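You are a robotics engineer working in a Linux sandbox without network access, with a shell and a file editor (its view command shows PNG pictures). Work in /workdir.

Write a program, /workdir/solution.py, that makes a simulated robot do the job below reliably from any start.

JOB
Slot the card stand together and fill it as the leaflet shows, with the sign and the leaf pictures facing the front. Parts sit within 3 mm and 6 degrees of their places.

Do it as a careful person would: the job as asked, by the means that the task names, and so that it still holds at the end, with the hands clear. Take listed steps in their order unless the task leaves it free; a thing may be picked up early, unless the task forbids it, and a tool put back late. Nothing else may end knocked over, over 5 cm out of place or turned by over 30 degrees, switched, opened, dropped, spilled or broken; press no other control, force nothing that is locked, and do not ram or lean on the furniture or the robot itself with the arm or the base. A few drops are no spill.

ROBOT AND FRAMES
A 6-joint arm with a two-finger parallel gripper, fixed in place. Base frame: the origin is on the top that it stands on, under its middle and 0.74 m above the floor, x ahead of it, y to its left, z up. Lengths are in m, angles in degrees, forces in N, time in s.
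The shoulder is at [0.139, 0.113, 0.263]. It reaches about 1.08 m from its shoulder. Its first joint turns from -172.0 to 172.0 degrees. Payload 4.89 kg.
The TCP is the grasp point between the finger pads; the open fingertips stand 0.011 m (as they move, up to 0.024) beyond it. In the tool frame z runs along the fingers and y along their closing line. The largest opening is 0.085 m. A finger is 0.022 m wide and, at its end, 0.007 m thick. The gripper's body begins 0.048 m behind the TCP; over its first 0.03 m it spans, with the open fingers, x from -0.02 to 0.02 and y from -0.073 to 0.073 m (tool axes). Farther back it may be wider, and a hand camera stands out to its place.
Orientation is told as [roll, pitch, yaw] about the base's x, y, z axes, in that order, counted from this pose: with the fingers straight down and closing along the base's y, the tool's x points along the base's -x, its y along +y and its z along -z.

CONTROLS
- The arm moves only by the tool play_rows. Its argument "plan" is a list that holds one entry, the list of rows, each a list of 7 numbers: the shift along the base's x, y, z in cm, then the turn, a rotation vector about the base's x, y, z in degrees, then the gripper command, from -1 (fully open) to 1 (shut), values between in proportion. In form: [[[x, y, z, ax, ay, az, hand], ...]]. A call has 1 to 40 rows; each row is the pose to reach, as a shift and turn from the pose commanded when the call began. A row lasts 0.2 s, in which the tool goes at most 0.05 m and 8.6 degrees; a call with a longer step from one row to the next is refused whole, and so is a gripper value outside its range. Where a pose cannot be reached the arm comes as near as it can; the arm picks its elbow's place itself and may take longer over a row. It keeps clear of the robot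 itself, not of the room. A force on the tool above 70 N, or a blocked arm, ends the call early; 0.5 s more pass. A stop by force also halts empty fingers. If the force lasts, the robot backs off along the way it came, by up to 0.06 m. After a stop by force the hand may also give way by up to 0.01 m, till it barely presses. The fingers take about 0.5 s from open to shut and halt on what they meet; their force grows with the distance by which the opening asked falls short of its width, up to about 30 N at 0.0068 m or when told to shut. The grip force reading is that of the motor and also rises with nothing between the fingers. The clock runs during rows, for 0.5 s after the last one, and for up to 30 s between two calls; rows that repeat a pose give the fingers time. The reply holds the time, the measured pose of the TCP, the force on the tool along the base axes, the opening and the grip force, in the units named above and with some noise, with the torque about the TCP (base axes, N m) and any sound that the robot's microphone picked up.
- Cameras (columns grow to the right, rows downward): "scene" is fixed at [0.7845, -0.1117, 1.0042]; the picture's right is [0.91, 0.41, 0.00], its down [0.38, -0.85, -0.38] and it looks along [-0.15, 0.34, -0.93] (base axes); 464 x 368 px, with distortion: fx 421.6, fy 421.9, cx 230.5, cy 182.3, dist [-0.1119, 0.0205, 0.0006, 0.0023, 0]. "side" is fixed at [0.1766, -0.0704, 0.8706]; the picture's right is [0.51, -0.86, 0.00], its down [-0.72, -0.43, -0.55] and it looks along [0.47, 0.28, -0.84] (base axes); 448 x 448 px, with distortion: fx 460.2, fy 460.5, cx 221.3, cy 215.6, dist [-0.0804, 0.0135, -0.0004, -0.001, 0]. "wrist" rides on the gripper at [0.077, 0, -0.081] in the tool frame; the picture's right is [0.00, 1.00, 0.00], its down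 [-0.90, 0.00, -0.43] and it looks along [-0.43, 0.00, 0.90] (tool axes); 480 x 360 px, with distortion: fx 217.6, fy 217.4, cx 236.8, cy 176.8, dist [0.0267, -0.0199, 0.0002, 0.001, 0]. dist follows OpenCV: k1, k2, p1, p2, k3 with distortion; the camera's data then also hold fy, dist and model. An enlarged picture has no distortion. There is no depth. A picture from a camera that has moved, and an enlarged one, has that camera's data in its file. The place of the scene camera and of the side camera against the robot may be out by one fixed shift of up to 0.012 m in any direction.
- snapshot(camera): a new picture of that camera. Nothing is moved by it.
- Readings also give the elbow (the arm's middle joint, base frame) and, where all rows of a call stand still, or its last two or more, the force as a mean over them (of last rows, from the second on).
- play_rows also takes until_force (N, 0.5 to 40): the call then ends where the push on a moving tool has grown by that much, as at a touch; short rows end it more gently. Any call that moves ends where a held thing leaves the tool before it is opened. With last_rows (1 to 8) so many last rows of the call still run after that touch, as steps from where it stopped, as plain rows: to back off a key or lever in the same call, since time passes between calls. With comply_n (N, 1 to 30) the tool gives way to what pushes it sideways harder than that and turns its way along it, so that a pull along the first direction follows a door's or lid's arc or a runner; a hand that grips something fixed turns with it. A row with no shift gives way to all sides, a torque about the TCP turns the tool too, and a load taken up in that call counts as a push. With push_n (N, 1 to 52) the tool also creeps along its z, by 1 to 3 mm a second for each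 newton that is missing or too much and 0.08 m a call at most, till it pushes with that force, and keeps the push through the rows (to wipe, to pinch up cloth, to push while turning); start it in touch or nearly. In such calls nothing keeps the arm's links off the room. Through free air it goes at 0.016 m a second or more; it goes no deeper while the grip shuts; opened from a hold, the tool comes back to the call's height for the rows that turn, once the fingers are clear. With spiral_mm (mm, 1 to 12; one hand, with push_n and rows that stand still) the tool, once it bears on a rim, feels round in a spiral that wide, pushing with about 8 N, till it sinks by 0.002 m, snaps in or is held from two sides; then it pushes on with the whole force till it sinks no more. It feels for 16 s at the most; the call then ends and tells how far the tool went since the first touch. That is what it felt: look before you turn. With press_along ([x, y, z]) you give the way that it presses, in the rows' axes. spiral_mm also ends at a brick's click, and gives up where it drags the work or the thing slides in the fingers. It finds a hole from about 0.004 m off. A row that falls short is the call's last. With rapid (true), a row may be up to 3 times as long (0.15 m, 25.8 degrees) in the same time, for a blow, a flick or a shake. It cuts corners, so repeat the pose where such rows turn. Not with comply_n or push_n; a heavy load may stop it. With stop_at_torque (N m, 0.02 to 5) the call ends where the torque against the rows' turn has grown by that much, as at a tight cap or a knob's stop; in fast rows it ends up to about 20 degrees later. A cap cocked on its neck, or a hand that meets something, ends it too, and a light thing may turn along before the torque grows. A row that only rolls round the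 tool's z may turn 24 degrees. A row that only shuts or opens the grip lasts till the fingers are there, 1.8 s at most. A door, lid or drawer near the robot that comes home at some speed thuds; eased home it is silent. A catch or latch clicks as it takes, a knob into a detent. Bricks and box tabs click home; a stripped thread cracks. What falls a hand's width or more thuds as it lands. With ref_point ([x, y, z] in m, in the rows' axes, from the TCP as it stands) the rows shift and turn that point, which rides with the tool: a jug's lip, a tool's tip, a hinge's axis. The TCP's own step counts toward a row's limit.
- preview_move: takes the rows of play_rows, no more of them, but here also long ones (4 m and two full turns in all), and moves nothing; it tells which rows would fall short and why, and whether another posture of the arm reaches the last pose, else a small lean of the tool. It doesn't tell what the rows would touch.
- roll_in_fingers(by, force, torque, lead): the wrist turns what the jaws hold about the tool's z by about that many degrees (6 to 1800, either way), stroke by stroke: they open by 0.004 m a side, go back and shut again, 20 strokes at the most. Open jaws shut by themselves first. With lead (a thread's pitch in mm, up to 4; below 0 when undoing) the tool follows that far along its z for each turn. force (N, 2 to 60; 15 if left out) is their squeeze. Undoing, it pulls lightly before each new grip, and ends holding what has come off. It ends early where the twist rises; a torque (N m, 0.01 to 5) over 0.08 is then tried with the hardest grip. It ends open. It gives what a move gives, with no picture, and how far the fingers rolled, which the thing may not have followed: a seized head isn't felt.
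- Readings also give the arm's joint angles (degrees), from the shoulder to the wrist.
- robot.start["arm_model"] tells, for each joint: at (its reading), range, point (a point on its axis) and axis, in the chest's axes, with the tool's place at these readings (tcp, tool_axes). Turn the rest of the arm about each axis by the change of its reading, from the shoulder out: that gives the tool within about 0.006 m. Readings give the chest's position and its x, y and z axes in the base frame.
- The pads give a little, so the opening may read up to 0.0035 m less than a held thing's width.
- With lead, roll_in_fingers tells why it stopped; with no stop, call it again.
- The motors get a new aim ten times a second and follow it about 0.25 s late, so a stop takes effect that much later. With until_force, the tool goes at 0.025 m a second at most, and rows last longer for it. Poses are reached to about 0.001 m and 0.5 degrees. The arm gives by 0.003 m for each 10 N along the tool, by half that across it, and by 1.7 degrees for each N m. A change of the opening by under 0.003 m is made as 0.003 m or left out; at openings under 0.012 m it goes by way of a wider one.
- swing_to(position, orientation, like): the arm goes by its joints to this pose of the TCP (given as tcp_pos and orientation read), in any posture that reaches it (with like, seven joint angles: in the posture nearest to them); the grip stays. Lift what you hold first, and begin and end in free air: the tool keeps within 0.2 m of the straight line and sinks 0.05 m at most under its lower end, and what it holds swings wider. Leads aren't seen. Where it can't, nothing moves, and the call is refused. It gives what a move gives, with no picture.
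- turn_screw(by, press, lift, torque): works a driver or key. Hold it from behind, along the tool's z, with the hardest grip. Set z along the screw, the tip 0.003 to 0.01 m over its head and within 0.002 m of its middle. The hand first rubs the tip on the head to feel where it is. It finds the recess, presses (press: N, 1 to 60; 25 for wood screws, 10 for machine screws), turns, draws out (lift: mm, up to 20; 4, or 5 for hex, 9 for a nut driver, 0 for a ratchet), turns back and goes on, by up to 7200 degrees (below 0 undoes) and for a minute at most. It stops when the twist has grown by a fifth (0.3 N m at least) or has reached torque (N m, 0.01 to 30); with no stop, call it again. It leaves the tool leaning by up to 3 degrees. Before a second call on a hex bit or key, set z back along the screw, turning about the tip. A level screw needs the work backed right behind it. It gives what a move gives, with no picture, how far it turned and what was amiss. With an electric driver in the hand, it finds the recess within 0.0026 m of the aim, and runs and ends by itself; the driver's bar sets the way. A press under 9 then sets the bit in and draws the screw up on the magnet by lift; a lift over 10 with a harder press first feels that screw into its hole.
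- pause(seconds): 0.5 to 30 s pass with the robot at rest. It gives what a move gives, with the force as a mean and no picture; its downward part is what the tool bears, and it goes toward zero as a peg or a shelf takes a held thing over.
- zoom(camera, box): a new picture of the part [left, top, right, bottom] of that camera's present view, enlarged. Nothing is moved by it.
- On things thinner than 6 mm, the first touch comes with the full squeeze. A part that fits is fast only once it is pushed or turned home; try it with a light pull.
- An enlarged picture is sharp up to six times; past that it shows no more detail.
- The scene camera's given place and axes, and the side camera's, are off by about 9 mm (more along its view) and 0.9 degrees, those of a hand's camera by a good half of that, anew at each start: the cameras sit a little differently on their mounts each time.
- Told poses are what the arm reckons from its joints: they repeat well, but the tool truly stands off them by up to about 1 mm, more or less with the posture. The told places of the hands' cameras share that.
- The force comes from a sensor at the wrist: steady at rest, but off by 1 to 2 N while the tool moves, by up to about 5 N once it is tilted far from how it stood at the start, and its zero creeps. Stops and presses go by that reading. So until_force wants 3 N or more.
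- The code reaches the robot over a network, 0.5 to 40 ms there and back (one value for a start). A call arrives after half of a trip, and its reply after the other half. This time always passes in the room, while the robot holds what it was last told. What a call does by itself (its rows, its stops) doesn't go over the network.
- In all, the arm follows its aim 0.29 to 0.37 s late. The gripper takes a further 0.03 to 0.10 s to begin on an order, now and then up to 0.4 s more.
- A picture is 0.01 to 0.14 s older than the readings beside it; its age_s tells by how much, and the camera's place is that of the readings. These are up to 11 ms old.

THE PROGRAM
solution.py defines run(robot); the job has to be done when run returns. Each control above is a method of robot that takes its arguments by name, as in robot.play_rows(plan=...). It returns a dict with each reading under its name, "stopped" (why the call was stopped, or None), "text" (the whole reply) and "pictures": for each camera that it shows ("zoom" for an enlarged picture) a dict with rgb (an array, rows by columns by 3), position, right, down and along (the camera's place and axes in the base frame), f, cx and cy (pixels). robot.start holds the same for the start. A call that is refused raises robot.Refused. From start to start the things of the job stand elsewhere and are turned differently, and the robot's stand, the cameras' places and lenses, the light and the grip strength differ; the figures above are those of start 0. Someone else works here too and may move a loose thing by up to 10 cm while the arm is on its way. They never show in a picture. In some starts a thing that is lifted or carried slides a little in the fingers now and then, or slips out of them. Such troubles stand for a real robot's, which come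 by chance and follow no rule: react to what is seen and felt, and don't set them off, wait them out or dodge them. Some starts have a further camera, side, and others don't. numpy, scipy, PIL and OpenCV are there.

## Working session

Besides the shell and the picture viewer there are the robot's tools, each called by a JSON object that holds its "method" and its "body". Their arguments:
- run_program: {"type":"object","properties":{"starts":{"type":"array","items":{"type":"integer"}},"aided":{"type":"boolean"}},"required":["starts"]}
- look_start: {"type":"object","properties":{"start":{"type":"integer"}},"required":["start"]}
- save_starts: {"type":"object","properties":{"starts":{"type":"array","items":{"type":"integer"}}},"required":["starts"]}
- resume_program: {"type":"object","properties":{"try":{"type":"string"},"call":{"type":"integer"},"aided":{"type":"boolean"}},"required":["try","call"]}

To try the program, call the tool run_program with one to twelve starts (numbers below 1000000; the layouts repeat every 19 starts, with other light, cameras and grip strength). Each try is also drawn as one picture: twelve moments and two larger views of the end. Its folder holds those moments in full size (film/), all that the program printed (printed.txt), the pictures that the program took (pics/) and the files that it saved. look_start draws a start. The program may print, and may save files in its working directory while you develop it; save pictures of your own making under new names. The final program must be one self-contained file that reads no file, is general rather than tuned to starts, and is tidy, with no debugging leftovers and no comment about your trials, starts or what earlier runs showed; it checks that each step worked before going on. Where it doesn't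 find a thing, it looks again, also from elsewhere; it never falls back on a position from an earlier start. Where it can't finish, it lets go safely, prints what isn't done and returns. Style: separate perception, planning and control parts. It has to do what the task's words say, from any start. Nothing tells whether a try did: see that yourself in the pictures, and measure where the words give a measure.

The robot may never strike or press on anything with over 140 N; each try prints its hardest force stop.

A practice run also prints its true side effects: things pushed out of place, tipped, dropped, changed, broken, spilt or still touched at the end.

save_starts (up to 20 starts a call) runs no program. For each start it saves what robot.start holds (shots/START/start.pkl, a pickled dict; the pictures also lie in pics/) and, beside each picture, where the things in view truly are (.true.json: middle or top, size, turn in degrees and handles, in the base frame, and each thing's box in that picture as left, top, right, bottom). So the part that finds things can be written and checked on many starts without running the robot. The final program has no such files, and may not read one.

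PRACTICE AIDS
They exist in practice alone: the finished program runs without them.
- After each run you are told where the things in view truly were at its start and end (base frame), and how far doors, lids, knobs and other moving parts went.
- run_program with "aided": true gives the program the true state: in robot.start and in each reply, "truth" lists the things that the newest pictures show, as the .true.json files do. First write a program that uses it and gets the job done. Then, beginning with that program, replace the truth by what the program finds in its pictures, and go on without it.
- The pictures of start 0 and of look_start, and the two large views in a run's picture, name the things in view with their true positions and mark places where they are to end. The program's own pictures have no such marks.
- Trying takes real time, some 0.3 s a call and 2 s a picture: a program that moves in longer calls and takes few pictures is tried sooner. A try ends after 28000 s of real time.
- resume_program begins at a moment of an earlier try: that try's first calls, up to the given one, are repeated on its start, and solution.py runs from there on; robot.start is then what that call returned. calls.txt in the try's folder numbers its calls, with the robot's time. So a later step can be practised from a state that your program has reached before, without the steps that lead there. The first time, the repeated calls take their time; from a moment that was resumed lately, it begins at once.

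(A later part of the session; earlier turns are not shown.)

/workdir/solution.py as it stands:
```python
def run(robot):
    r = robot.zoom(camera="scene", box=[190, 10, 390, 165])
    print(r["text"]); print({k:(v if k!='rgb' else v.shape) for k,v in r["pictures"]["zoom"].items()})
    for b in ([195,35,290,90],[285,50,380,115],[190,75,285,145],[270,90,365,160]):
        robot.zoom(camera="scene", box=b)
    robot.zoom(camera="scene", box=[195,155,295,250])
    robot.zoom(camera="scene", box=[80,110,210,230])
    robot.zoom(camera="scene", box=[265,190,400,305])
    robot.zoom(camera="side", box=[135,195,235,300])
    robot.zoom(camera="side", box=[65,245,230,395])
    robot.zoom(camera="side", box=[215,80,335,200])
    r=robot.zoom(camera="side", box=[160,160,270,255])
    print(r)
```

View /workdir/runs/002_start0/film.png

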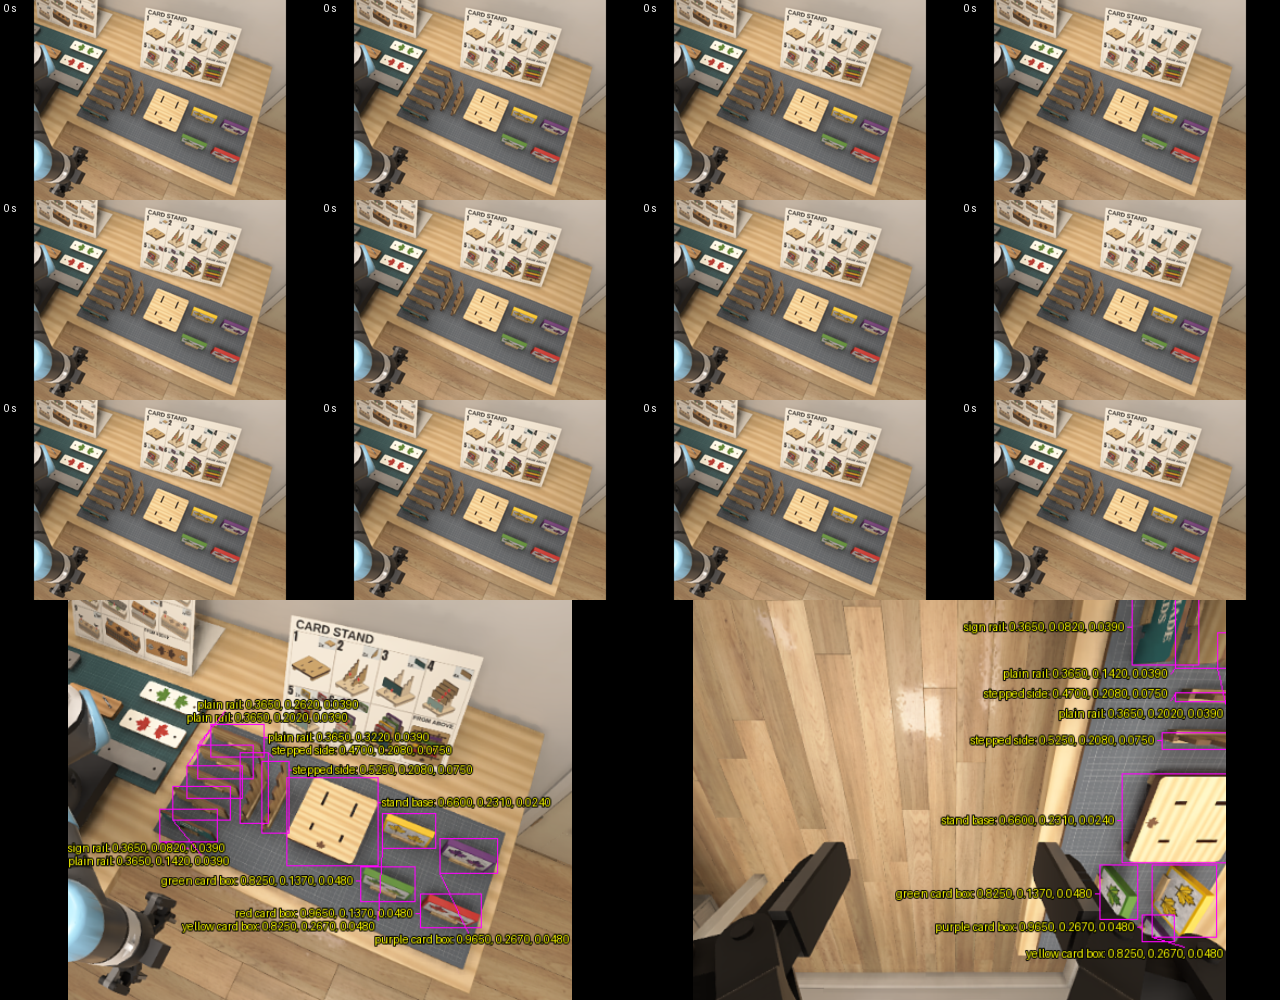

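```bash
cd /workdir; cat > mont.py <<'EOF'
import sys,cv2,numpy as np
def mont(files,out,cols=2,scale=1.0):
    ims=[cv2.imread(f) if isinstance(f,str) else f for f in files]
    ims=[cv2.resize(i,None,fx=scale,fy=scale,interpolation=cv2.INTER_CUBIC if scale>1 else cv2.INTER_AREA) for i in ims]
    h=max(i.shape[0] for i in ims); w=max(i.shape[1] for i in ims)
    rows=(len(ims)+cols-1)//cols
    M=np.zeros((rows*h,cols*w,3),np.uint8)
    for k,i in enumerate(ims):
        M[k//cols*h:k//cols*h+i.shape[0],k%cols*w:k%cols*w+i.shape[1]]=i
    cv2.imwrite(out,M)
if __name__=='__main__':
    mont(sys.argv[4:],sys.argv[1],int(sys.argv[2]),float(sys.argv[3]))
EOF
P=runs/002_start0/pics; python3 mont.py pics/a.png 2 1.8 $P/00[2-5]_zoom.png; python3 mont.py pics/b.png 3 1.3 $P/00[6-9]_zoom.png $P/01[01]_zoom.png
```

```text
(no output)
```

View /workdir/pics/a.png

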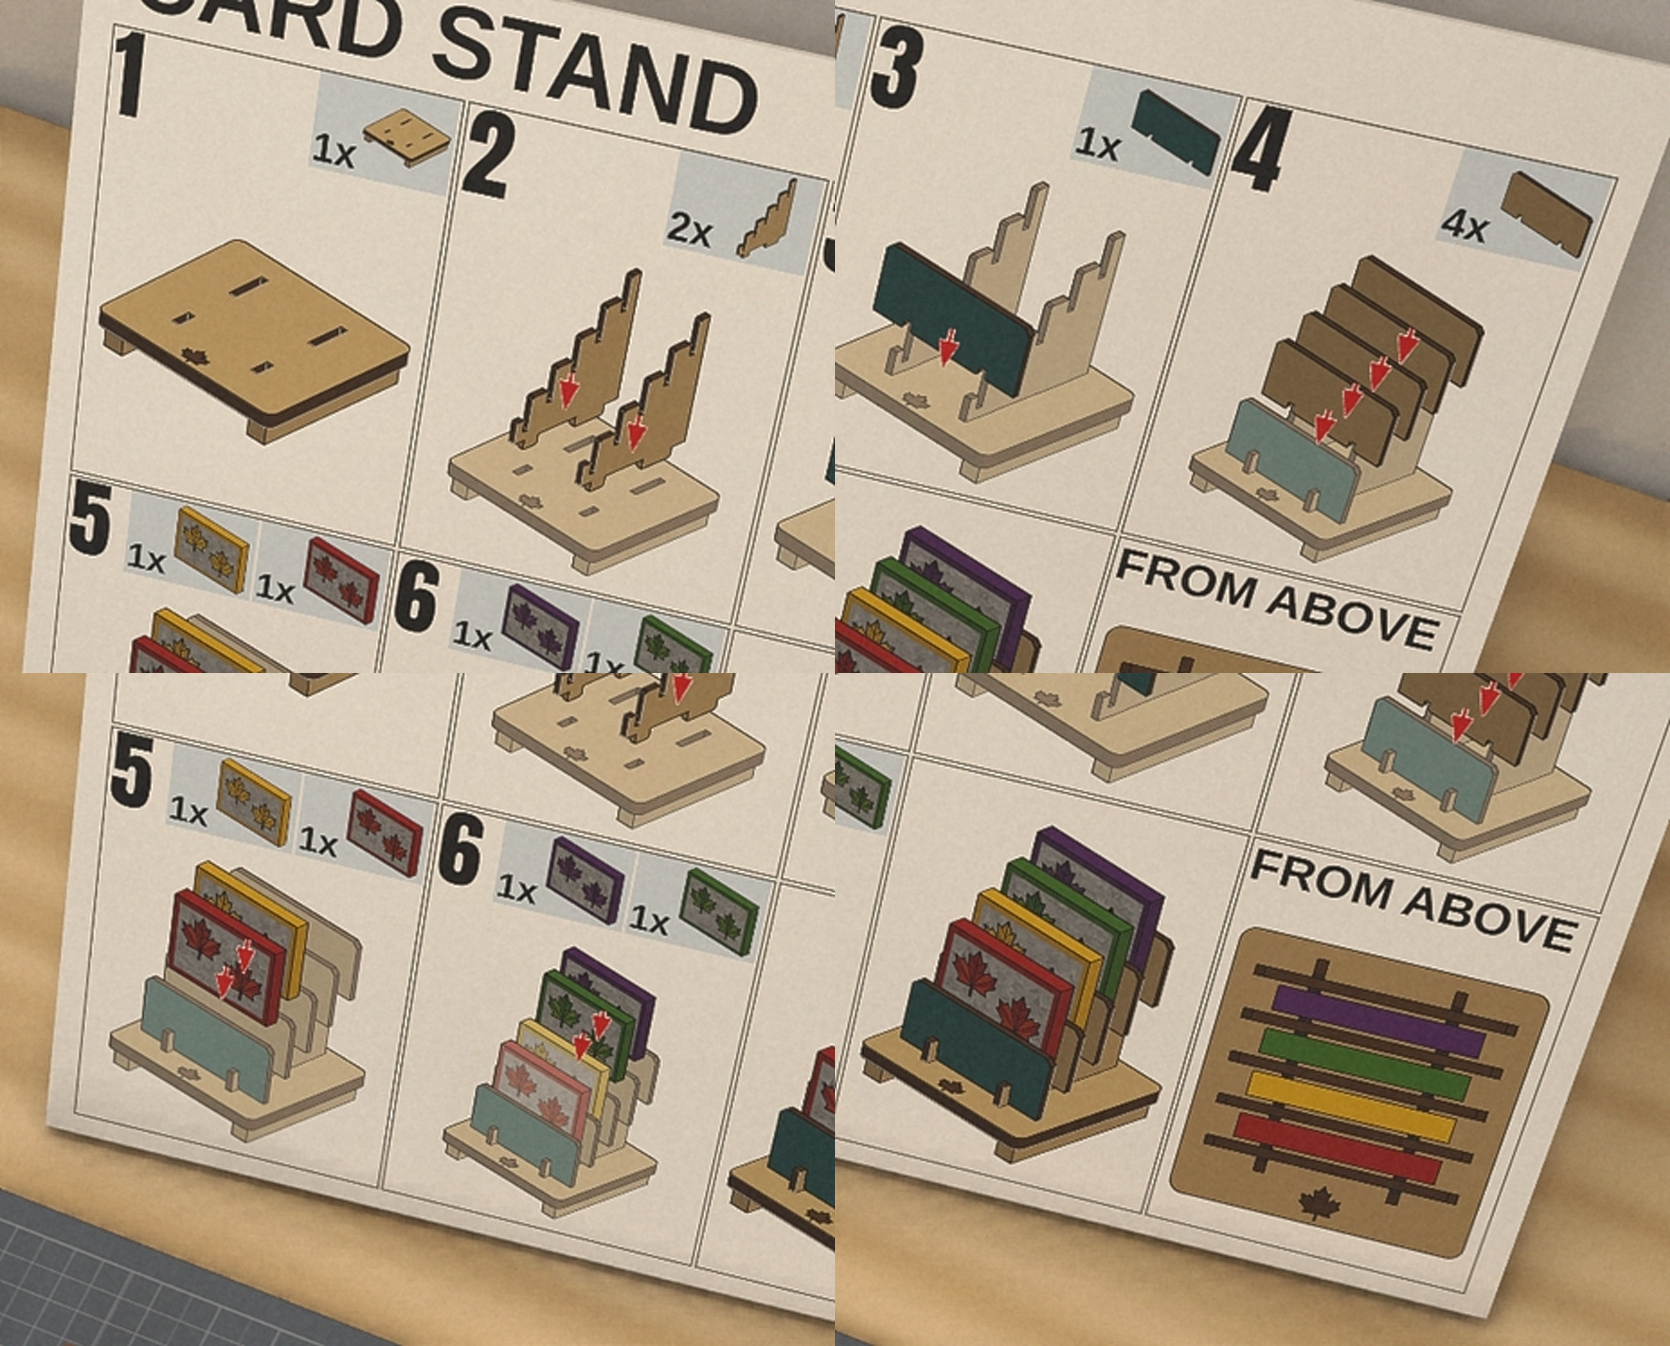

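View /workdir/pics/b.png

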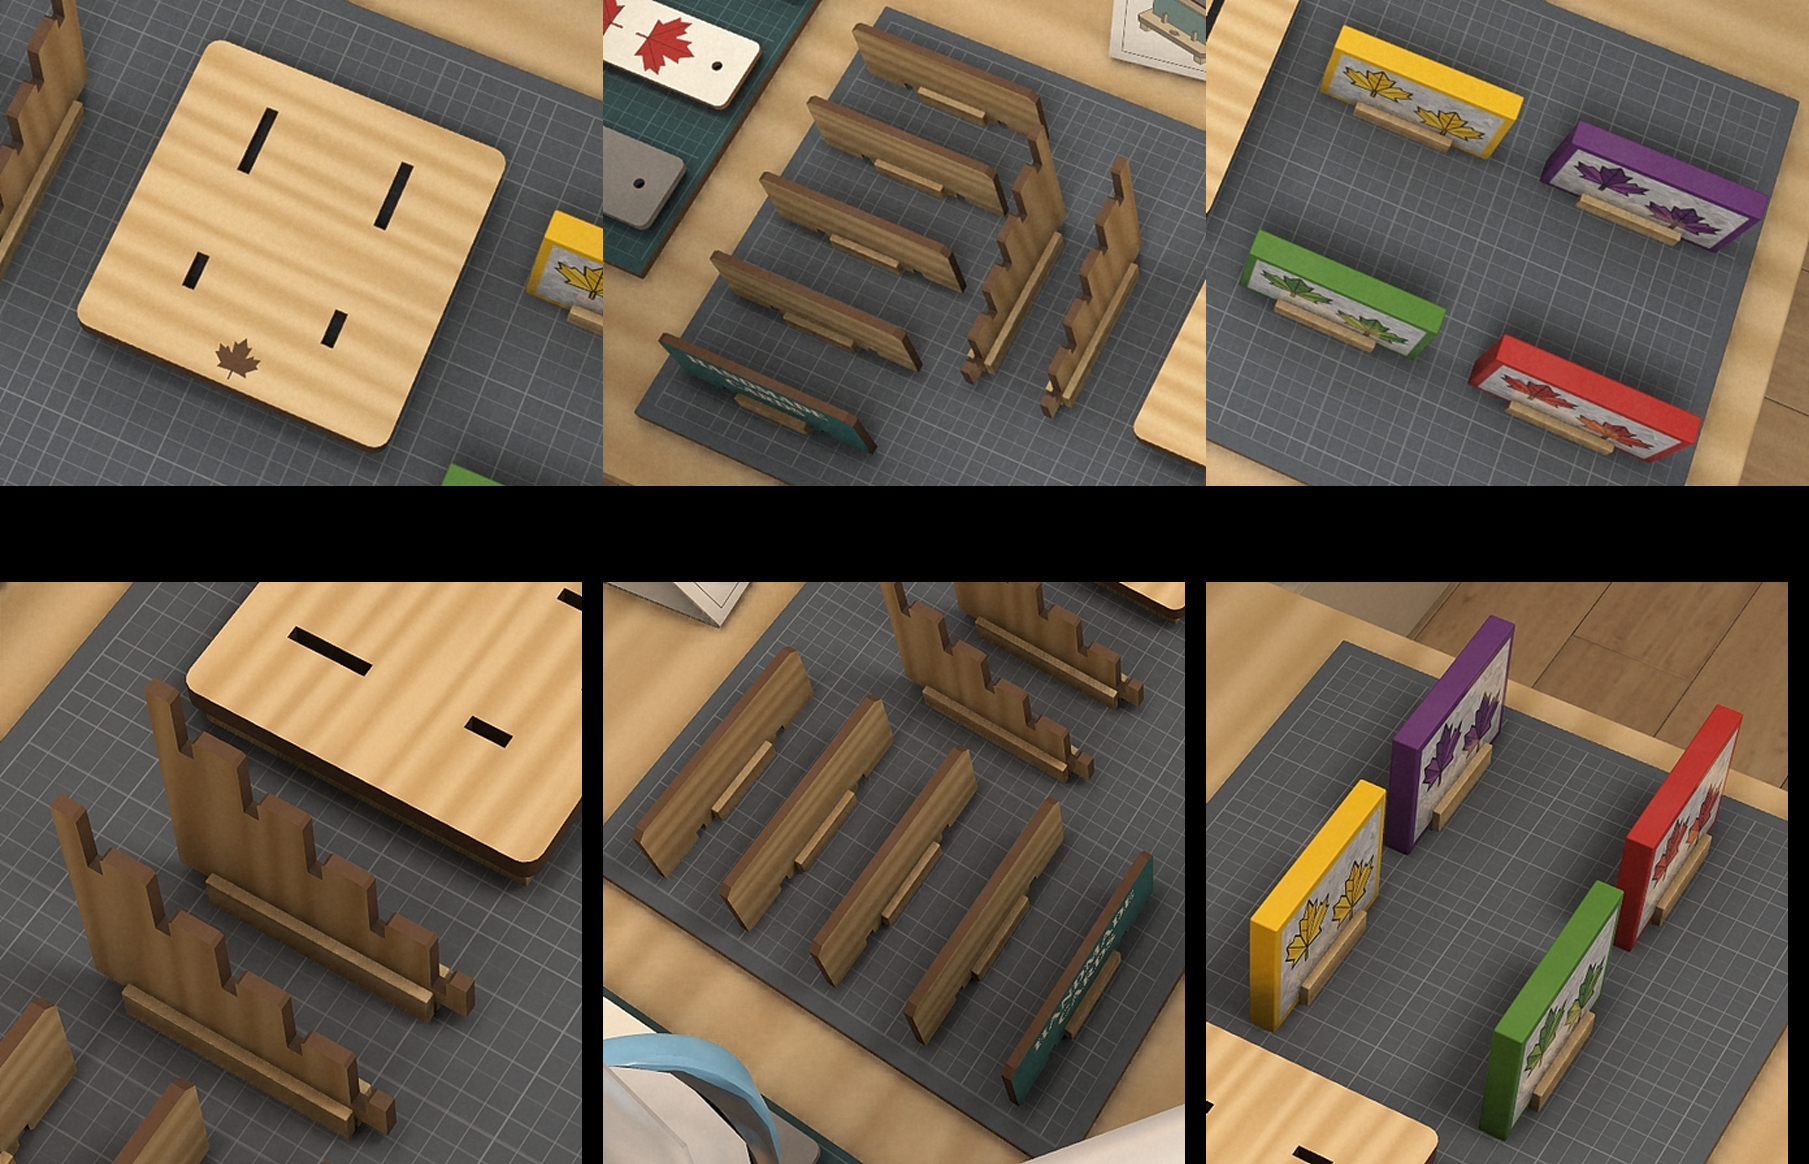

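```bash
cd /workdir; cat > explib.py <<'EOF'
import numpy as np, pickle, time
from scipy.spatial.transform import Rotation as Rot
R0 = np.diag([-1.0, 1.0, -1.0])
def ori(r,p,y): return Rot.from_euler('xyz',[r,p,y],degrees=True).as_matrix() @ R0
class Arm:
    def __init__(s, robot):
        s.r=robot; s.last=robot.start; s.grip=-1.0; s.log=[]
    @property
    def p(s): return np.array(s.last['tcp_pos'],float)
    @property
    def R(s): return ori(*s.last['orientation'])
    def rows(s, rows, **kw):
        s.last=s.r.play_rows(plan=[rows], **kw); return s.last
    def move(s,p,R=None,grip=None,step=0.04,hold=1,**kw):
        if grip is not None: s.grip=grip
        d=np.array(p)-s.p
        w=np.zeros(3) if R is None else Rot.from_matrix(R@s.R.T).as_rotvec(degrees=True)
        n=int(max(1,np.ceil(np.linalg.norm(d)/step),np.ceil(np.linalg.norm(w)/8)))
        rows=[[*(d*100*k/n),*(w*k/n),s.grip] for k in range(1,n+1)]
        rows+= [rows[-1]]*hold
        return s.rows([[float(v) for v in r] for r in rows],**kw)
    def shot(s,tag,cam='wrist',box=None):
        r=s.r.snapshot(camera=cam) if box is None else s.r.zoom(camera=cam,box=box)
        pic=list(r['pictures'].values())[0]
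        s.log.append(dict(tag=tag,cam=cam,box=box,pic=pic,p=s.p,R=s.R,truth=r.get('truth'),width=s.last['width']))
        return pic
    def save(s,name='log.pkl'): pickle.dump(s.log,open(name,'wb'))
def brief(r): return {k:v for k,v in r.items() if k not in('pictures','truth','text','chest axes','chest position')}
EOF
cat explib.py - > solution.py <<'EOF'
def run(robot):
    a=Arm(robot)
    r=a.move([0.53,0.0,0.30],ori(0,0,0)); print(r['text'], list(r.get('pictures',{})))
    poses=[('base0',[0.66,0.231,0.16],(0,0,0)),
           ('base90',[0.66,0.231,0.16],(0,0,90)),
           ('base90b',[0.66,0.231,0.08],(0,0,90)),
           ('up',[0.66,0.231,0.20],(0,0,90)),
           ('side90',[0.525,0.208,0.20],(0,0,90)),
           ('up',[0.60,0.208,0.25],(0,0,90)),
           ('up',[0.60,0.208,0.25],(0,0,180)),
           ('sideface',[0.60,0.208,0.14],(0,35,180)),
           ('up',[0.60,0.208,0.25],(0,0,180)),
           ('up',[0.50,0.1,0.25],(0,0,90)),
           ('signface',[0.365,0.02,0.09],(0,-30,90)),
           ('up',[0.365,0.08,0.2],(0,0,90)),
           ('rails0',[0.365,0.202,0.15],(0,0,0)),
           ]
    for tag,p,o in poses:
        R=Rot.from_euler('z',o[2],degrees=True).as_matrix()@ori(o[0],-abs(o[1]),0)
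        r=a.move(p,R); print(tag,p,o,brief(r))
        if tag!='up':
            a.shot(tag); a.shot(tag+'z',box=[120,90,360,270])
    a.save()
EOF
```

```text
(no output)
```

{"method": "run_program", "body": {"starts": [0]}}

```text
start 0: the program ran to its end; ended at 31 s after 28 calls; force stops 0; side effects: none; picture: runs/003_start0/film.png
truly, at the start (base frame, m): stand base middle [0.66, 0.231, 0.024], turned 0.0 degrees; stepped side middle [0.525, 0.208, 0.075], turned 0.0 degrees; stepped side middle [0.47, 0.208, 0.075], turned 0.0 degrees; sign rail middle [0.365, 0.082, 0.039], turned 0.0 degrees; plain rail middle [0.365, 0.142, 0.039], turned 0.0 degrees; plain rail middle [0.365, 0.202, 0.039], turned 0.0 degrees; plain rail middle [0.365, 0.262, 0.039], turned 0.0 degrees; plain rail middle [0.365, 0.322, 0.039], turned 0.0 degrees; red card box middle [0.965, 0.137, 0.048], turned 0.0 degrees; yellow card box middle [0.825, 0.267, 0.048], turned 0.0 degrees; green card box middle [0.825, 0.137, 0.048], turned 0.0 degrees; purple card box middle [0.965, 0.267, 0.048], turned 0.0 degrees
truly, at the end (base frame, m): stand base middle [0.66, 0.231, 0.024], turned 0.0 degrees; stepped side middle [0.525, 0.208, 0.075], turned 0.0 degrees; stepped side middle [0.47, 0.208, 0.075], turned 0.0 degrees; sign rail middle [0.365, 0.082, 0.039], turned 0.0 degrees; plain rail middle [0.365, 0.142, 0.039], turned 0.0 degrees; plain rail middle [0.365, 0.202, 0.039], turned 0.0 degrees; plain rail middle [0.365, 0.262, 0.039], turned 0.0 degrees; plain rail middle [0.365, 0.322, 0.039], turned 0.0 degrees; red card box middle [0.965, 0.137, 0.048], turned 0.0 degrees; yellow card box middle [0.825, 0.267, 0.048], turned 0.0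 degrees; green card box middle [0.825, 0.137, 0.048], turned 0.0 degrees; purple card box middle [0.965, 0.267, 0.048], turned 0.0 degrees; felt pad middle [0.137, 0.177, 0.024], turned 0.0 degrees; red leaf blotter middle [0.137, 0.275, 0.024], turned 0.0 degrees; green leaf blotter middle [0.137, 0.373, 0.024], turned 0.0 degrees; grey project board middle [0.66, 0.207, 0.014], turned 0.0 degrees
: [7.6, 15.7, 0.0, 101.5, 117.0, 89.8, -172.5], 'elbow': [0.1729, 0.0221, 0.6718], "joints allow a turn about the tool's z of": [340.0, 0.0]}
sideface [0.6, 0.208, 0.14] (0, 35, 180) {'stopped': None, 'clock': 18.6, 'tcp_pos': [0.6006, 0.2076, 0.1403], 'orientation': [-0.2, -35.0, -179.8], 'force': [-0.2, 0.0, 0.7], 'moment': [0.04, -0.12, 0.0], 'width': 0.0851, 'finger_force': 0.0, 'joint angles': [6.1, 40.1, 0.0, 79.3, 84.5, 86.4, -175.2], 'elbow': [0.3318, 0.0359, 0.5879], "joints allow a turn about the tool's z of": [350.0, 0.0]}
up [0.6, 0.208, 0.25] (0, 0, 180) {'stopped': None, 'clock': 20.5, 'tcp_pos': [0.5997, 0.2085, 0.2496], 'orientation': [-0.2, 0.0, -179.9], 'force': [-0.2, 0.0, 0.4], 'moment': [0.02, -0.01, 0.02], 'width': 0.0851, 'finger_force': 0.1, 'joint angles': [7.7, 15.6, 0.0, 101.8, 117.4, 89.8, -172.4], 'elbow': [0.1729, 0.0222, 0.6719], "joints allow a turn about the tool's z of": [340.0, 0.0]}
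up [0.5, 0.1, 0.25] (0, 0, 90) {'stopped': None, 'clock': 23.7, 'tcp_pos': [0.5003, 0.0997, 0.2501], 'orientation': [0.2, -0.1, 89.8], 'force': [0.0, 0.1, 0.5], 'moment': [0.01, 0.02, 0.02], 'width': 0.0851, 'finger_force': 0.1, 'joint angles': [-4.6, -1.1, 0.0, 121.0, 119.7, 89.9, -94.4], 'elbow': [0.0532, 0.008, 0.688], "joints allow a turn about the tool's z of": [270.0, -80.0]}
signface [0.365, 0.02, 0.09] (0, -30, 90) {'stopped': None, 'clock': 25.8, 'tcp_pos': [0.3647, 0.02, 0.0901], 'orientation': [-0.3, -30.0, 90.3], 'force': [0.0, 0.7, -0.2], 'moment': [-0.06, 0.0, -0.03], 'width': 0.0851, 'finger_force': 0.0, 'joint angles': [-43.1, 3.2, 0.0, 150.4, 132.2, 68.5, -137.5], 'elbow': [0.0821, -0.011, 0.687], "joints allow a turn about the tool's z of": [310.0, -30.0]}
up [0.365, 0.08, 0.2] (0, 0, 90) {'stopped': None, 'clock': 27.4, 'tcp_pos': [0.365, 0.08, 0.2001], 'orientation': [-0.1, 0.2, 89.9], 'force': [-0.2, 0.0, 0.0], 'moment': [0.02, -0.02, 0.02], 'width': 0.0851, 'finger_force': 0.2, 'joint angles': [-10.3, -18.8, 0.0, 143.5, 124.9, 90.2, -100.2], 'elbow': [-0.073, 0.031, 0.6651], "joints allow a turn about the tool's z of": [270.0, -70.0]}
rails0 [0.365, 0.202, 0.15] (0, 0, 0) {'stopped': None, 'clock': 30.7, 'tcp_pos': [0.3651, 0.2021, 0.1504], 'orientation': [0.2, 0.1, -0.2], 'force': [-0.2, -0.5, 0.3], 'moment': [0.08, -0.03, 0.01], 'width': 0.0851, 'finger_force': 0.1, 'joint angles': [11.9, -2.4, 0.0, 141.2, 138.8, 89.8, 12.1], 'elbow': [0.041, 0.003, 0.688], "joints allow a turn about the tool's z of": [160.0, -180.0]}
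```

```bash
cd /workdir; head -c 3000 runs/003_start0/printed.txt; ls runs/003_start0 runs/003_start0/pics | head -80 | tr '\n' ' '
```

```text
clock: 1.9
tcp_pos: [0.5298, -0.0002, 0.2996]
orientation: [0.0, 0.0, 0.1]
force: [-0.5, -0.4, 0.2]
moment: [0.06, -0.08, 0.0]
width: 0.0851
finger_force: 0.2
joint angles: [-16.6, -1.9, 0.0, 113.7, 111.9, 90.0, -16.7]
elbow: [0.0489, 0.0108, 0.6881]
joints allow a turn about the tool's z of: [190.0, -150.0]
chest position: [0.0001, 0.0001, 0.2632]
chest axes: [[1.0, 0.0001, 0.0], [-0.0001, 1.0, 0.0], [0.0, 0.0, 1.0]] []
base0 [0.66, 0.231, 0.16] (0, 0, 0) {'stopped': None, 'clock': 4.3, 'tcp_pos': [0.6598, 0.2314, 0.1604], 'orientation': [0.0, 0.0, 0.1], 'force': [-0.8, -0.5, 1.1], 'moment': [0.05, -0.1, 0.01], 'width': 0.0851, 'finger_force': 0.0, 'joint angles': [9.1, 29.8, 0.0, 96.0, 125.8, 90.0, 9.0], 'elbow': [0.2671, 0.0399, 0.632], "joints allow a turn about the tool's z of": [160.0, -180.0]}
base90 [0.66, 0.231, 0.16] (0, 0, 90) {'stopped': None, 'clock': 7.6, 'tcp_pos': [0.6604, 0.2304, 0.1599], 'orientation': [0.1, 0.0, 89.9], 'force': [0.0, -0.7, 0.8], 'moment': [0.1, -0.01, 0.02], 'width': 0.0851, 'finger_force': 0.1, 'joint angles': [9.0, 29.8, 0.0, 96.0, 125.7, 89.9, -80.9], 'elbow': [0.2682, 0.0401, 0.6321], "joints allow a turn about the tool's z of": [250.0, -90.0]}
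base90b [0.66, 0.231, 0.08] (0, 0, 90) {'stopped': None, 'clock': 8.9, 'tcp_pos': [0.6597, 0.2309, 0.0804], 'orientation': [0.1, -0.1, 89.8], 'force': [-0.5, 0.3, 1.1], 'moment': [-0.05, -0.06, 0.02], 'width': 0.0851, 'finger_force': 0.0, 'joint angles': [9.0, 36.8, 0.0, 98.8, 135.6, 89.9, -80.8], 'elbow': [0.311, 0.047, 0.6031], "joints allow a turn about the tool's z of": [250.0, -90.0]}
up [0.66, 0.231, 0.2] (0, 0, 90) {'stopped': None, 'clock': 10.4, 'tcp_pos': [0.6601, 0.2314, 0.1995], 'orientation': [-0.1, -0.1, 90.3], 'force': [-1.2, 0.6, 0.3], 'moment': [-0.1, -0.18, 0.01], 'width': 0.0851, 'finger_force': 0.0, 'joint angles': [9.0, 26.8, 0.0, 94.0, 121.0, 89.9, -81.3], 'elbow': [0.2482, 0.0368, 0.642], "joints allow a turn about the tool's z of": [250.0, -90.0]}
side90 [0.525, 0.208, 0.2] (0, 0, 90) {'stopped': None, 'clock': 12.0, 'tcp_pos': [0.5251, 0.2078, 0.1999], 'orientation': [-0.1, 0.4, 89.8], 'force': [-0.1, -0.5, 0.7], 'moment': [0.08, -0.02, 0.01], 'width': 0.0851, 'finger_force': 0.0, 'joint angles': [9.0, 10.9, 0.0, 116.5, 127.5, 90.4, -80.7], 'elbow': [0.1391, 0.02, 0.6802], "joints allow a turn about the tool's z of": [250.0, -90.0]}
up [0.6, 0.208, 0.25] (0, 0, 90) {'stopped': None, 'clock': 13.5, 'tcp_pos': [0.5997, 0.2083, 0.25], 'orientation': [0.2, 0.0, 89.8], 'force': [-0.8, 0.2, 0.7], 'moment': [-0.02, -0.11, 0.01], 'width': 0.0851, 'finger_force': 0.0, 'joint angles': [7.7, 15.7, 0.0, 101.6, 117.1, 90.0, -82.1], 'elbow': [0.1729, 0.0221, 0.6718], "joints allow a turn about the tool's z of": [250.0, -90.0]}
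up [0.6, 0.208, 0.25] (0, 0, 180) {'stopped': None, 'clock': 16.8, 'tcp_pos': [0.5999, 0.208, 0.2501], 'orientation': [-0.1, -0.3, -179.9], 'force': [-0.6, -0.7, 0.7], 'moment': [0.1, -0.09, 0.02], 'width': 0.0851, 'finger_force': 0.runs/003_start0: calls.txt film film.png log.pkl pics printed.txt solution.py  runs/003_start0/pics: 000_scene.json 000_scene.png 000_side.json 000_side.png 000_wrist.json 000_wrist.png 003_wrist.json 003_wrist.png 004_zoom.json 004_zoom.png 007_wrist.json 007_wrist.png 008_zoom.json 008_zoom.png 010_wrist.json 010_wrist.png 011_zoom.json 011_zoom.png 014_wrist.json 014_wrist.png 015_zoom.json 015_zoom.png 021_wrist.json 021_wrist.png 022_zoom.json 022_zoom.png 027_wrist.json 027_wrist.png 028_zoom.json 028_zoom.png 032_wrist.json 032_wrist.png 033_zoom.json 033_zoom.png 
```

```bash
cd /workdir; P=runs/003_start0/pics; python3 mont.py pics/a.png 4 1.0 $(ls $P/*.png | tail -n +4)
```

```text
(no output)
```

View /workdir/pics/a.png

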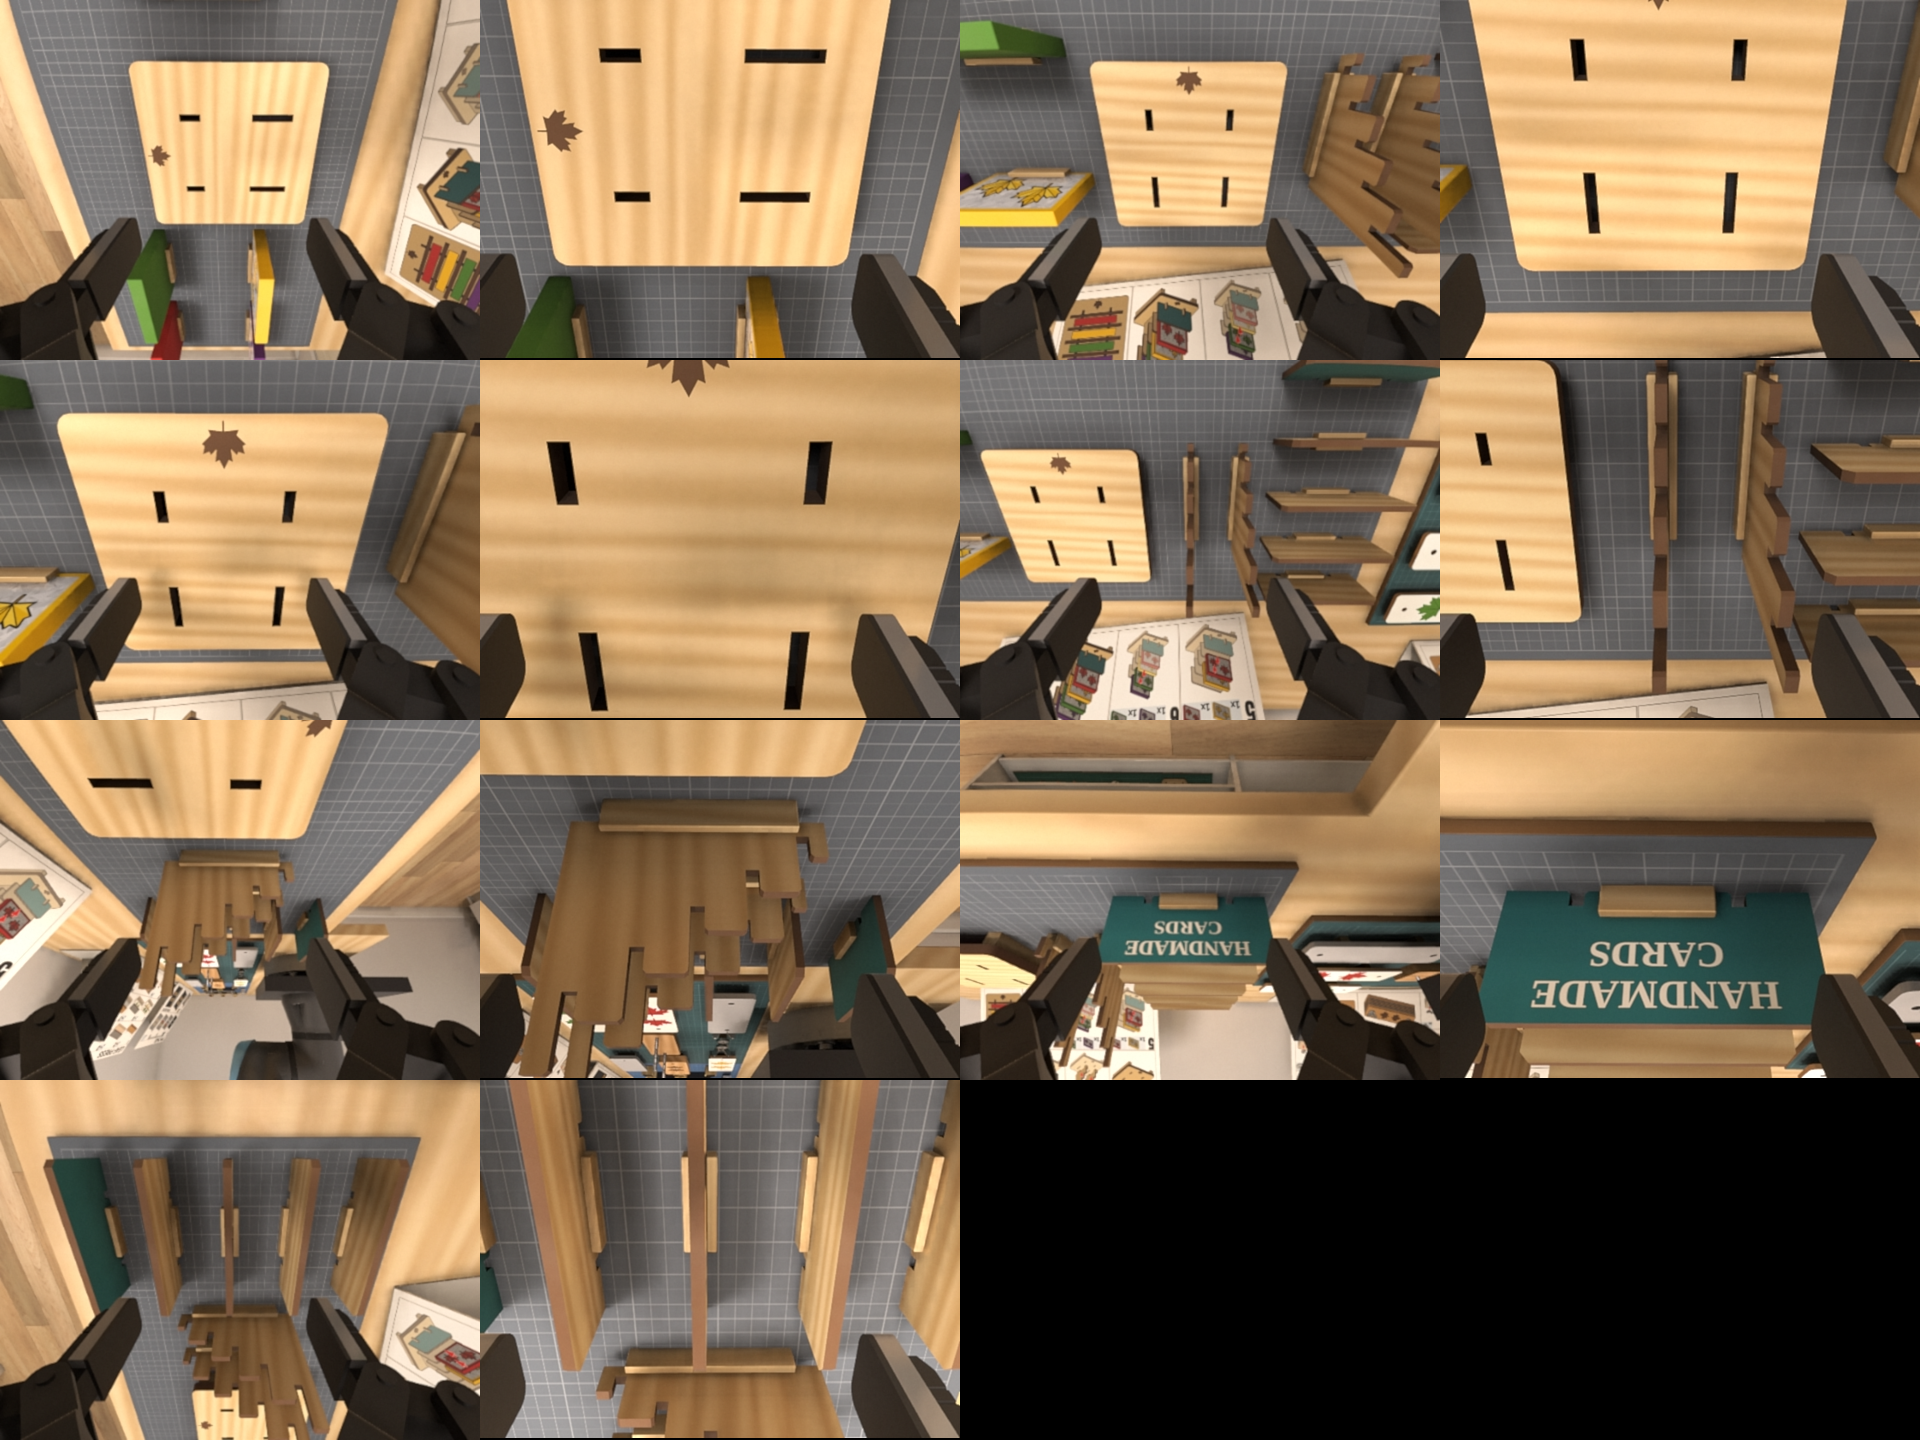

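```bash
cd /workdir; cat > explib.py <<'EOF'
import numpy as np, pickle, time
from scipy.spatial.transform import Rotation as Rot
R0 = np.diag([-1.0, 1.0, -1.0])
def ori(r,p,y): return Rot.from_euler('xyz',[r,p,y],degrees=True).as_matrix() @ R0
class Arm:
    def __init__(s, robot):
        s.r=robot; s.last=robot.start; s.grip=-1.0; s.log=[]; s.cp=s.p; s.cR=s.R
    @property
    def p(s): return np.array(s.last['tcp_pos'],float)
    @property
    def R(s): return ori(*s.last['orientation'])
    def rows(s, rows, **kw):
        s.last=s.r.play_rows(plan=[rows], **kw); return s.last
    def move(s,p,R=None,grip=None,step=0.04,hold=1,**kw):
        if grip is not None: s.grip=grip
        d=np.array(p)-s.cp
        if R is None: R=s.cR
        w=Rot.from_matrix(R@s.cR.T).as_rotvec(degrees=True)
        n=int(max(1,np.ceil(np.linalg.norm(d)/step),np.ceil(np.linalg.norm(w)/8)))
        rows=[[*(d*100*k/n),*(w*k/n),s.grip] for k in range(1,n+1)]
        rows+= [rows[-1]]*hold
        r=s.rows([[float(v) for v in r] for r in rows],**kw)
        s.cp=np.array(p,float); s.cR=R
        if r['stopped']: s.cp=s.p; s.cR=s.R
        return r
    def err(s): return np.round((s.p-s.cp)*1000,1), np.round(Rot.from_matrix(s.R@s.cR.T).as_rotvec(degrees=True),2)
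    def shot(s,tag,cam='wrist',box=None):
        r=s.r.snapshot(camera=cam) if box is None else s.r.zoom(camera=cam,box=box)
        pic=list(r['pictures'].values())[0]
        s.log.append(dict(tag=tag,cam=cam,box=box,pic=pic,p=s.p,R=s.R,truth=r.get('truth'),width=s.last['width'],q=s.last['joint angles']))
        return pic
    def save(s,name='log.pkl'): pickle.dump(s.log,open(name,'wb'))
def brief(r): return {k:r[k] for k in('stopped','clock','tcp_pos','orientation','force','moment','width','finger_force') if k in r}
def look_pose(target,dist,yaw,elev):
    """tool pose with the camera looking at target, elev = angle of the view from straight down"""
    R=Rot.from_euler('z',yaw,degrees=True).as_matrix()@ori(0,-(elev-25.5),0)
    along=R@np.array([-0.4305,0,0.9026])
    return np.array(target)-dist*along-R@np.array([0.077,0,-0.081]),R
EOF
cat explib.py - > solution.py <<'EOF'
def run(robot):
    a=Arm(robot)
    a.move([0.53,0.0,0.30],ori(0,0,0),grip=-1)
    B=[0.66,0.231,0.039]
    for yaw,elev,dist in [(0,25.5,.2),(0,0,.22),(0,45,.22),(45,25.5,.2),(90,25.5,.2),(90,25.5,.14),(90,45,.22),(90,10,.2),(135,25.5,.2),(170,25.5,.2),(90,25.5,.3)]:
        p,R=look_pose(B,dist,yaw,elev)
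        a.move([a.cp[0],a.cp[1],max(a.cp[2],0.2)])
        a.move([p[0],p[1],max(p[2],0.2)],R)
        a.move(p,R); print('base',yaw,elev,dist,a.err())
        a.shot('base'); a.shot('basez',box=[160,120,320,240])
    # precision test
    P=np.array([0.66,0.231,0.2]); a.move(P,ori(0,0,90))
    for d in [(0,0,0),(0,0,0),(.3,0,0),(.3,0,0),(.3,0,0),(-.3,0,0),(-.3,0,0),(0,.3,0),(0,.3,0),(0,-.3,0),(0,-.3,0),(1,0,0),(-1,0,0),(0,1,0),(0,-1,0),(0,0,-5),(0,0,-5),(0,0,-5),(0,0,5),(0,0,5),(0,0,5)]:
        P=P+np.array(d)/1000; a.move(P); print(d,a.err())
    # the sides from the base
    a.move([0.62,0.208,0.25],ori(0,0,165))
    for tgt,yaw,elev,dist in [([0.525,0.208,0.07],165,75,.2),([0.525,0.208,0.07],165,60,.2),([0.525,0.208,0.07],130,60,.2)]:
        p,R=look_pose(tgt,dist,yaw,elev); a.move(p,R); print(p,a.err())
        a.shot('side'); a.shot('sidez',box=[130,90,350,260])
        if elev==75:
            for b in ([160,100,240,160],[240,100,320,160],[160,160,240,220],[240,160,320,220],[160,220,240,280]): a.shot('sidezz',box=b)
    a.move([0.55,0.1,0.25],ori(0,0,90))
    a.move([0.365,0.0,0.2],ori(0,0,90))
    for tgt,yaw,elev,dist in [([0.365,0.082,0.04],90,70,.19),([0.365,0.082,0.04],90,45,.19)]:
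        p,R=look_pose(tgt,dist,yaw,elev); a.move(p,R); print(p,a.err())
        a.shot('rail'); a.shot('railz',box=[130,90,350,260])
        if elev==70:
            for b in ([150,120,240,185],[240,120,330,185],[140,170,230,235]): a.shot('railzz',box=b)
    a.save()
EOF
```

```text
(no output)
```

{"method": "run_program", "body": {"starts": [0], "aided": true}}

```text
start 0: the program ran to its end; ended at 91 s after 104 calls; force stops 0; side effects: none; picture: runs/004_start0/film.png
truly, at the start (base frame, m): stand base middle [0.66, 0.231, 0.024], turned 0.0 degrees; stepped side middle [0.525, 0.208, 0.075], turned 0.0 degrees; stepped side middle [0.47, 0.208, 0.075], turned 0.0 degrees; sign rail middle [0.365, 0.082, 0.039], turned 0.0 degrees; plain rail middle [0.365, 0.142, 0.039], turned 0.0 degrees; plain rail middle [0.365, 0.202, 0.039], turned 0.0 degrees; plain rail middle [0.365, 0.262, 0.039], turned 0.0 degrees; plain rail middle [0.365, 0.322, 0.039], turned 0.0 degrees; red card box middle [0.965, 0.137, 0.048], turned 0.0 degrees; yellow card box middle [0.825, 0.267, 0.048], turned 0.0 degrees; green card box middle [0.825, 0.137, 0.048], turned 0.0 degrees; purple card box middle [0.965, 0.267, 0.048], turned 0.0 degrees
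truly, at the end (base frame, m): stand base middle [0.66, 0.231, 0.024], turned 0.0 degrees; stepped side middle [0.525, 0.208, 0.075], turned 0.0 degrees; stepped side middle [0.47, 0.208, 0.075], turned 0.0 degrees; sign rail middle [0.365, 0.082, 0.039], turned 0.0 degrees; plain rail middle [0.365, 0.142, 0.039], turned 0.0 degrees; plain rail middle [0.365, 0.202, 0.039], turned 0.0 degrees; plain rail middle [0.365, 0.262, 0.039], turned 0.0 degrees; plain rail middle [0.365, 0.322, 0.039], turned 0.0 degrees; red card box middle [0.965, 0.137, 0.048], turned 0.0 degrees; yellow card box middle [0.825, 0.267, 0.048], turned 0.0 degrees; green card box middle [0.825, 0.137, 0.048], turned 0.0 degrees; purple card box middle [0.965, 0.267, 0.048], turned 0.0 degrees; felt pad middle [0.137, 0.177, 0.024], turned 0.0 degrees; red leaf blotter middle [0.137, 0.275, 0.024], turned 0.0 degrees; grey project board middle [0.66, 0.207, 0.014], turned 0.0 degrees; green leaf blotter middle [0.137, 0.373, 0.024], turned 0.0 degrees
[-0.3, -0.4, -0. ]), array([ 0.09, -0.1 ,  0.16]))
base 0 45 0.22 (array([-0.5, -0.4, -0. ]), array([-0.09, -0.  ,  0.17]))
base 45 25.5 0.2 (array([-0.2, -0.3, -0.3]), array([ 0.07, -0.21, -0.1 ]))
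base 90 25.5 0.2 (array([-0.7, -0.6,  0.2]), array([0.2, 0. , 0.2]))
base 90 25.5 0.14 (array([-0.4,  0.1, -0.4]), array([0.2, 0. , 0.2]))
base 90 45 0.22 (array([-0.1, -0.5,  0.2]), array([-0. , -0. , -0.2]))
base 90 10 0.2 (array([ 0.1, -0.6, -0.1]), array([ 0.3 , -0.1 ,  0.03]))
base 135 25.5 0.2 (array([-0.2,  0. , -0.1]), array([-0.  ,  0.14,  0.1 ]))
base 170 25.5 0.2 (array([-0.6, -0.2, -0.4]), array([-0.18,  0.13,  0.1 ]))
base 90 25.5 0.3 (array([-0.6, -0.4,  0.2]), array([ 0.1,  0.2, -0.1]))
(0, 0, 0) (array([-0.2, -0.2, -0.2]), array([0.1, 0.2, 0. ]))
(0, 0, 0) (array([-0.2, -0.2, -0.3]), array([0.1, 0.2, 0. ]))
(0.3, 0, 0) (array([-0.5, -0.2, -0.3]), array([0.1, 0.2, 0. ]))
(0.3, 0, 0) (array([-0.8, -0.2, -0.3]), array([0.1, 0.2, 0. ]))
(0.3, 0, 0) (array([-1.1, -0.1, -0.3]), array([0.1, 0.2, 0. ]))
(-0.3, 0, 0) (array([-0.8, -0.2, -0.3]), array([0.1, 0.2, 0. ]))
(-0.3, 0, 0) (array([-0.5, -0.2, -0.3]), array([0.1, 0.2, 0. ]))
(0, 0.3, 0) (array([-0.5, -0.5, -0.3]), array([0.1, 0.2, 0. ]))
(0, 0.3, 0) (array([-0.5, -0.8, -0.3]), array([0.1, 0.2, 0. ]))
(0, -0.3, 0) (array([-0.5, -0.5, -0.3]), array([0.1, 0.2, 0. ]))
(0, -0.3, 0) (array([-0.5, -0.2, -0.3]), array([0.1, 0.2, 0. ]))
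(1, 0, 0) (array([-0.4, -0.6, -0.3]), array([0.1, 0.2, 0. ]))
(-1, 0, 0) (array([-0.4,  0. , -0.2]), array([0.1, 0.2, 0. ]))
(0, 1, 0) (array([-0.4, -1.1, -0.3]), array([0.1, 0.2, 0. ]))
(0, -1, 0) (array([-0.4, -0.1, -0.3]), array([0.1, 0.2, 0. ]))
(0, 0, -5) (array([-0.5, -0.1, -0.3]), array([0.1, 0.2, 0. ]))
(0, 0, -5) (array([-0.2, -0.2, -0.3]), array([0.1, 0.2, 0. ]))
(0, 0, -5) (array([-0.8, -0.2, -0.2]), array([0.1, 0.2, 0. ]))
(0, 0, 5) (array([-0.6, -0.2,  0.1]), array([0.1, 0.2, 0. ]))
(0, 0, 5) (array([-0.5, -0.2,  0.1]), array([0.1, 0.2, 0. ]))
(0, 0, 5) (array([-0.5, -0.1,  0.2]), array([0.1, 0.2, 0. ]))
[0.60380562 0.1868841  0.12771338] (array([-0.7, -0.6, -0. ]), array([ 0.2 , -0.26,  0.2 ]))
[0.58669204 0.19146967 0.14686274] (array([-0.1, -0.3, -0.2]), array([-0.05,  0.12,  0.16]))
[0.56605375 0.15907405 0.14686274] (array([-0.5, -0.3, -0.1]), array([-0.11,  0.13,  0.01]))
[0.365      0.01515188 0.10118403] (array([ 0.2, -0.3,  0.2]), array([ 0.  , -0.21, -0.21]))
[0.365      0.04727252 0.1237028 ] (array([ 0.4, -0.1,  0.4]), array([-0.2 , -0.28, -0.1 ]))
```

```bash
cd /workdir; python3 -c "
import pickle,cv2
from mont import mont
L=pickle.load(open('runs/004_start0/log.pkl','rb'))
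ims=[l['pic']['rgb'][:,:,::-1].copy() for l in L if l['tag'] in('sidez','sidezz','railz','railzz')]
print(len(ims))
mont(ims[:12],'pics/a.png',4,1.0)
"
```

```text
13
```

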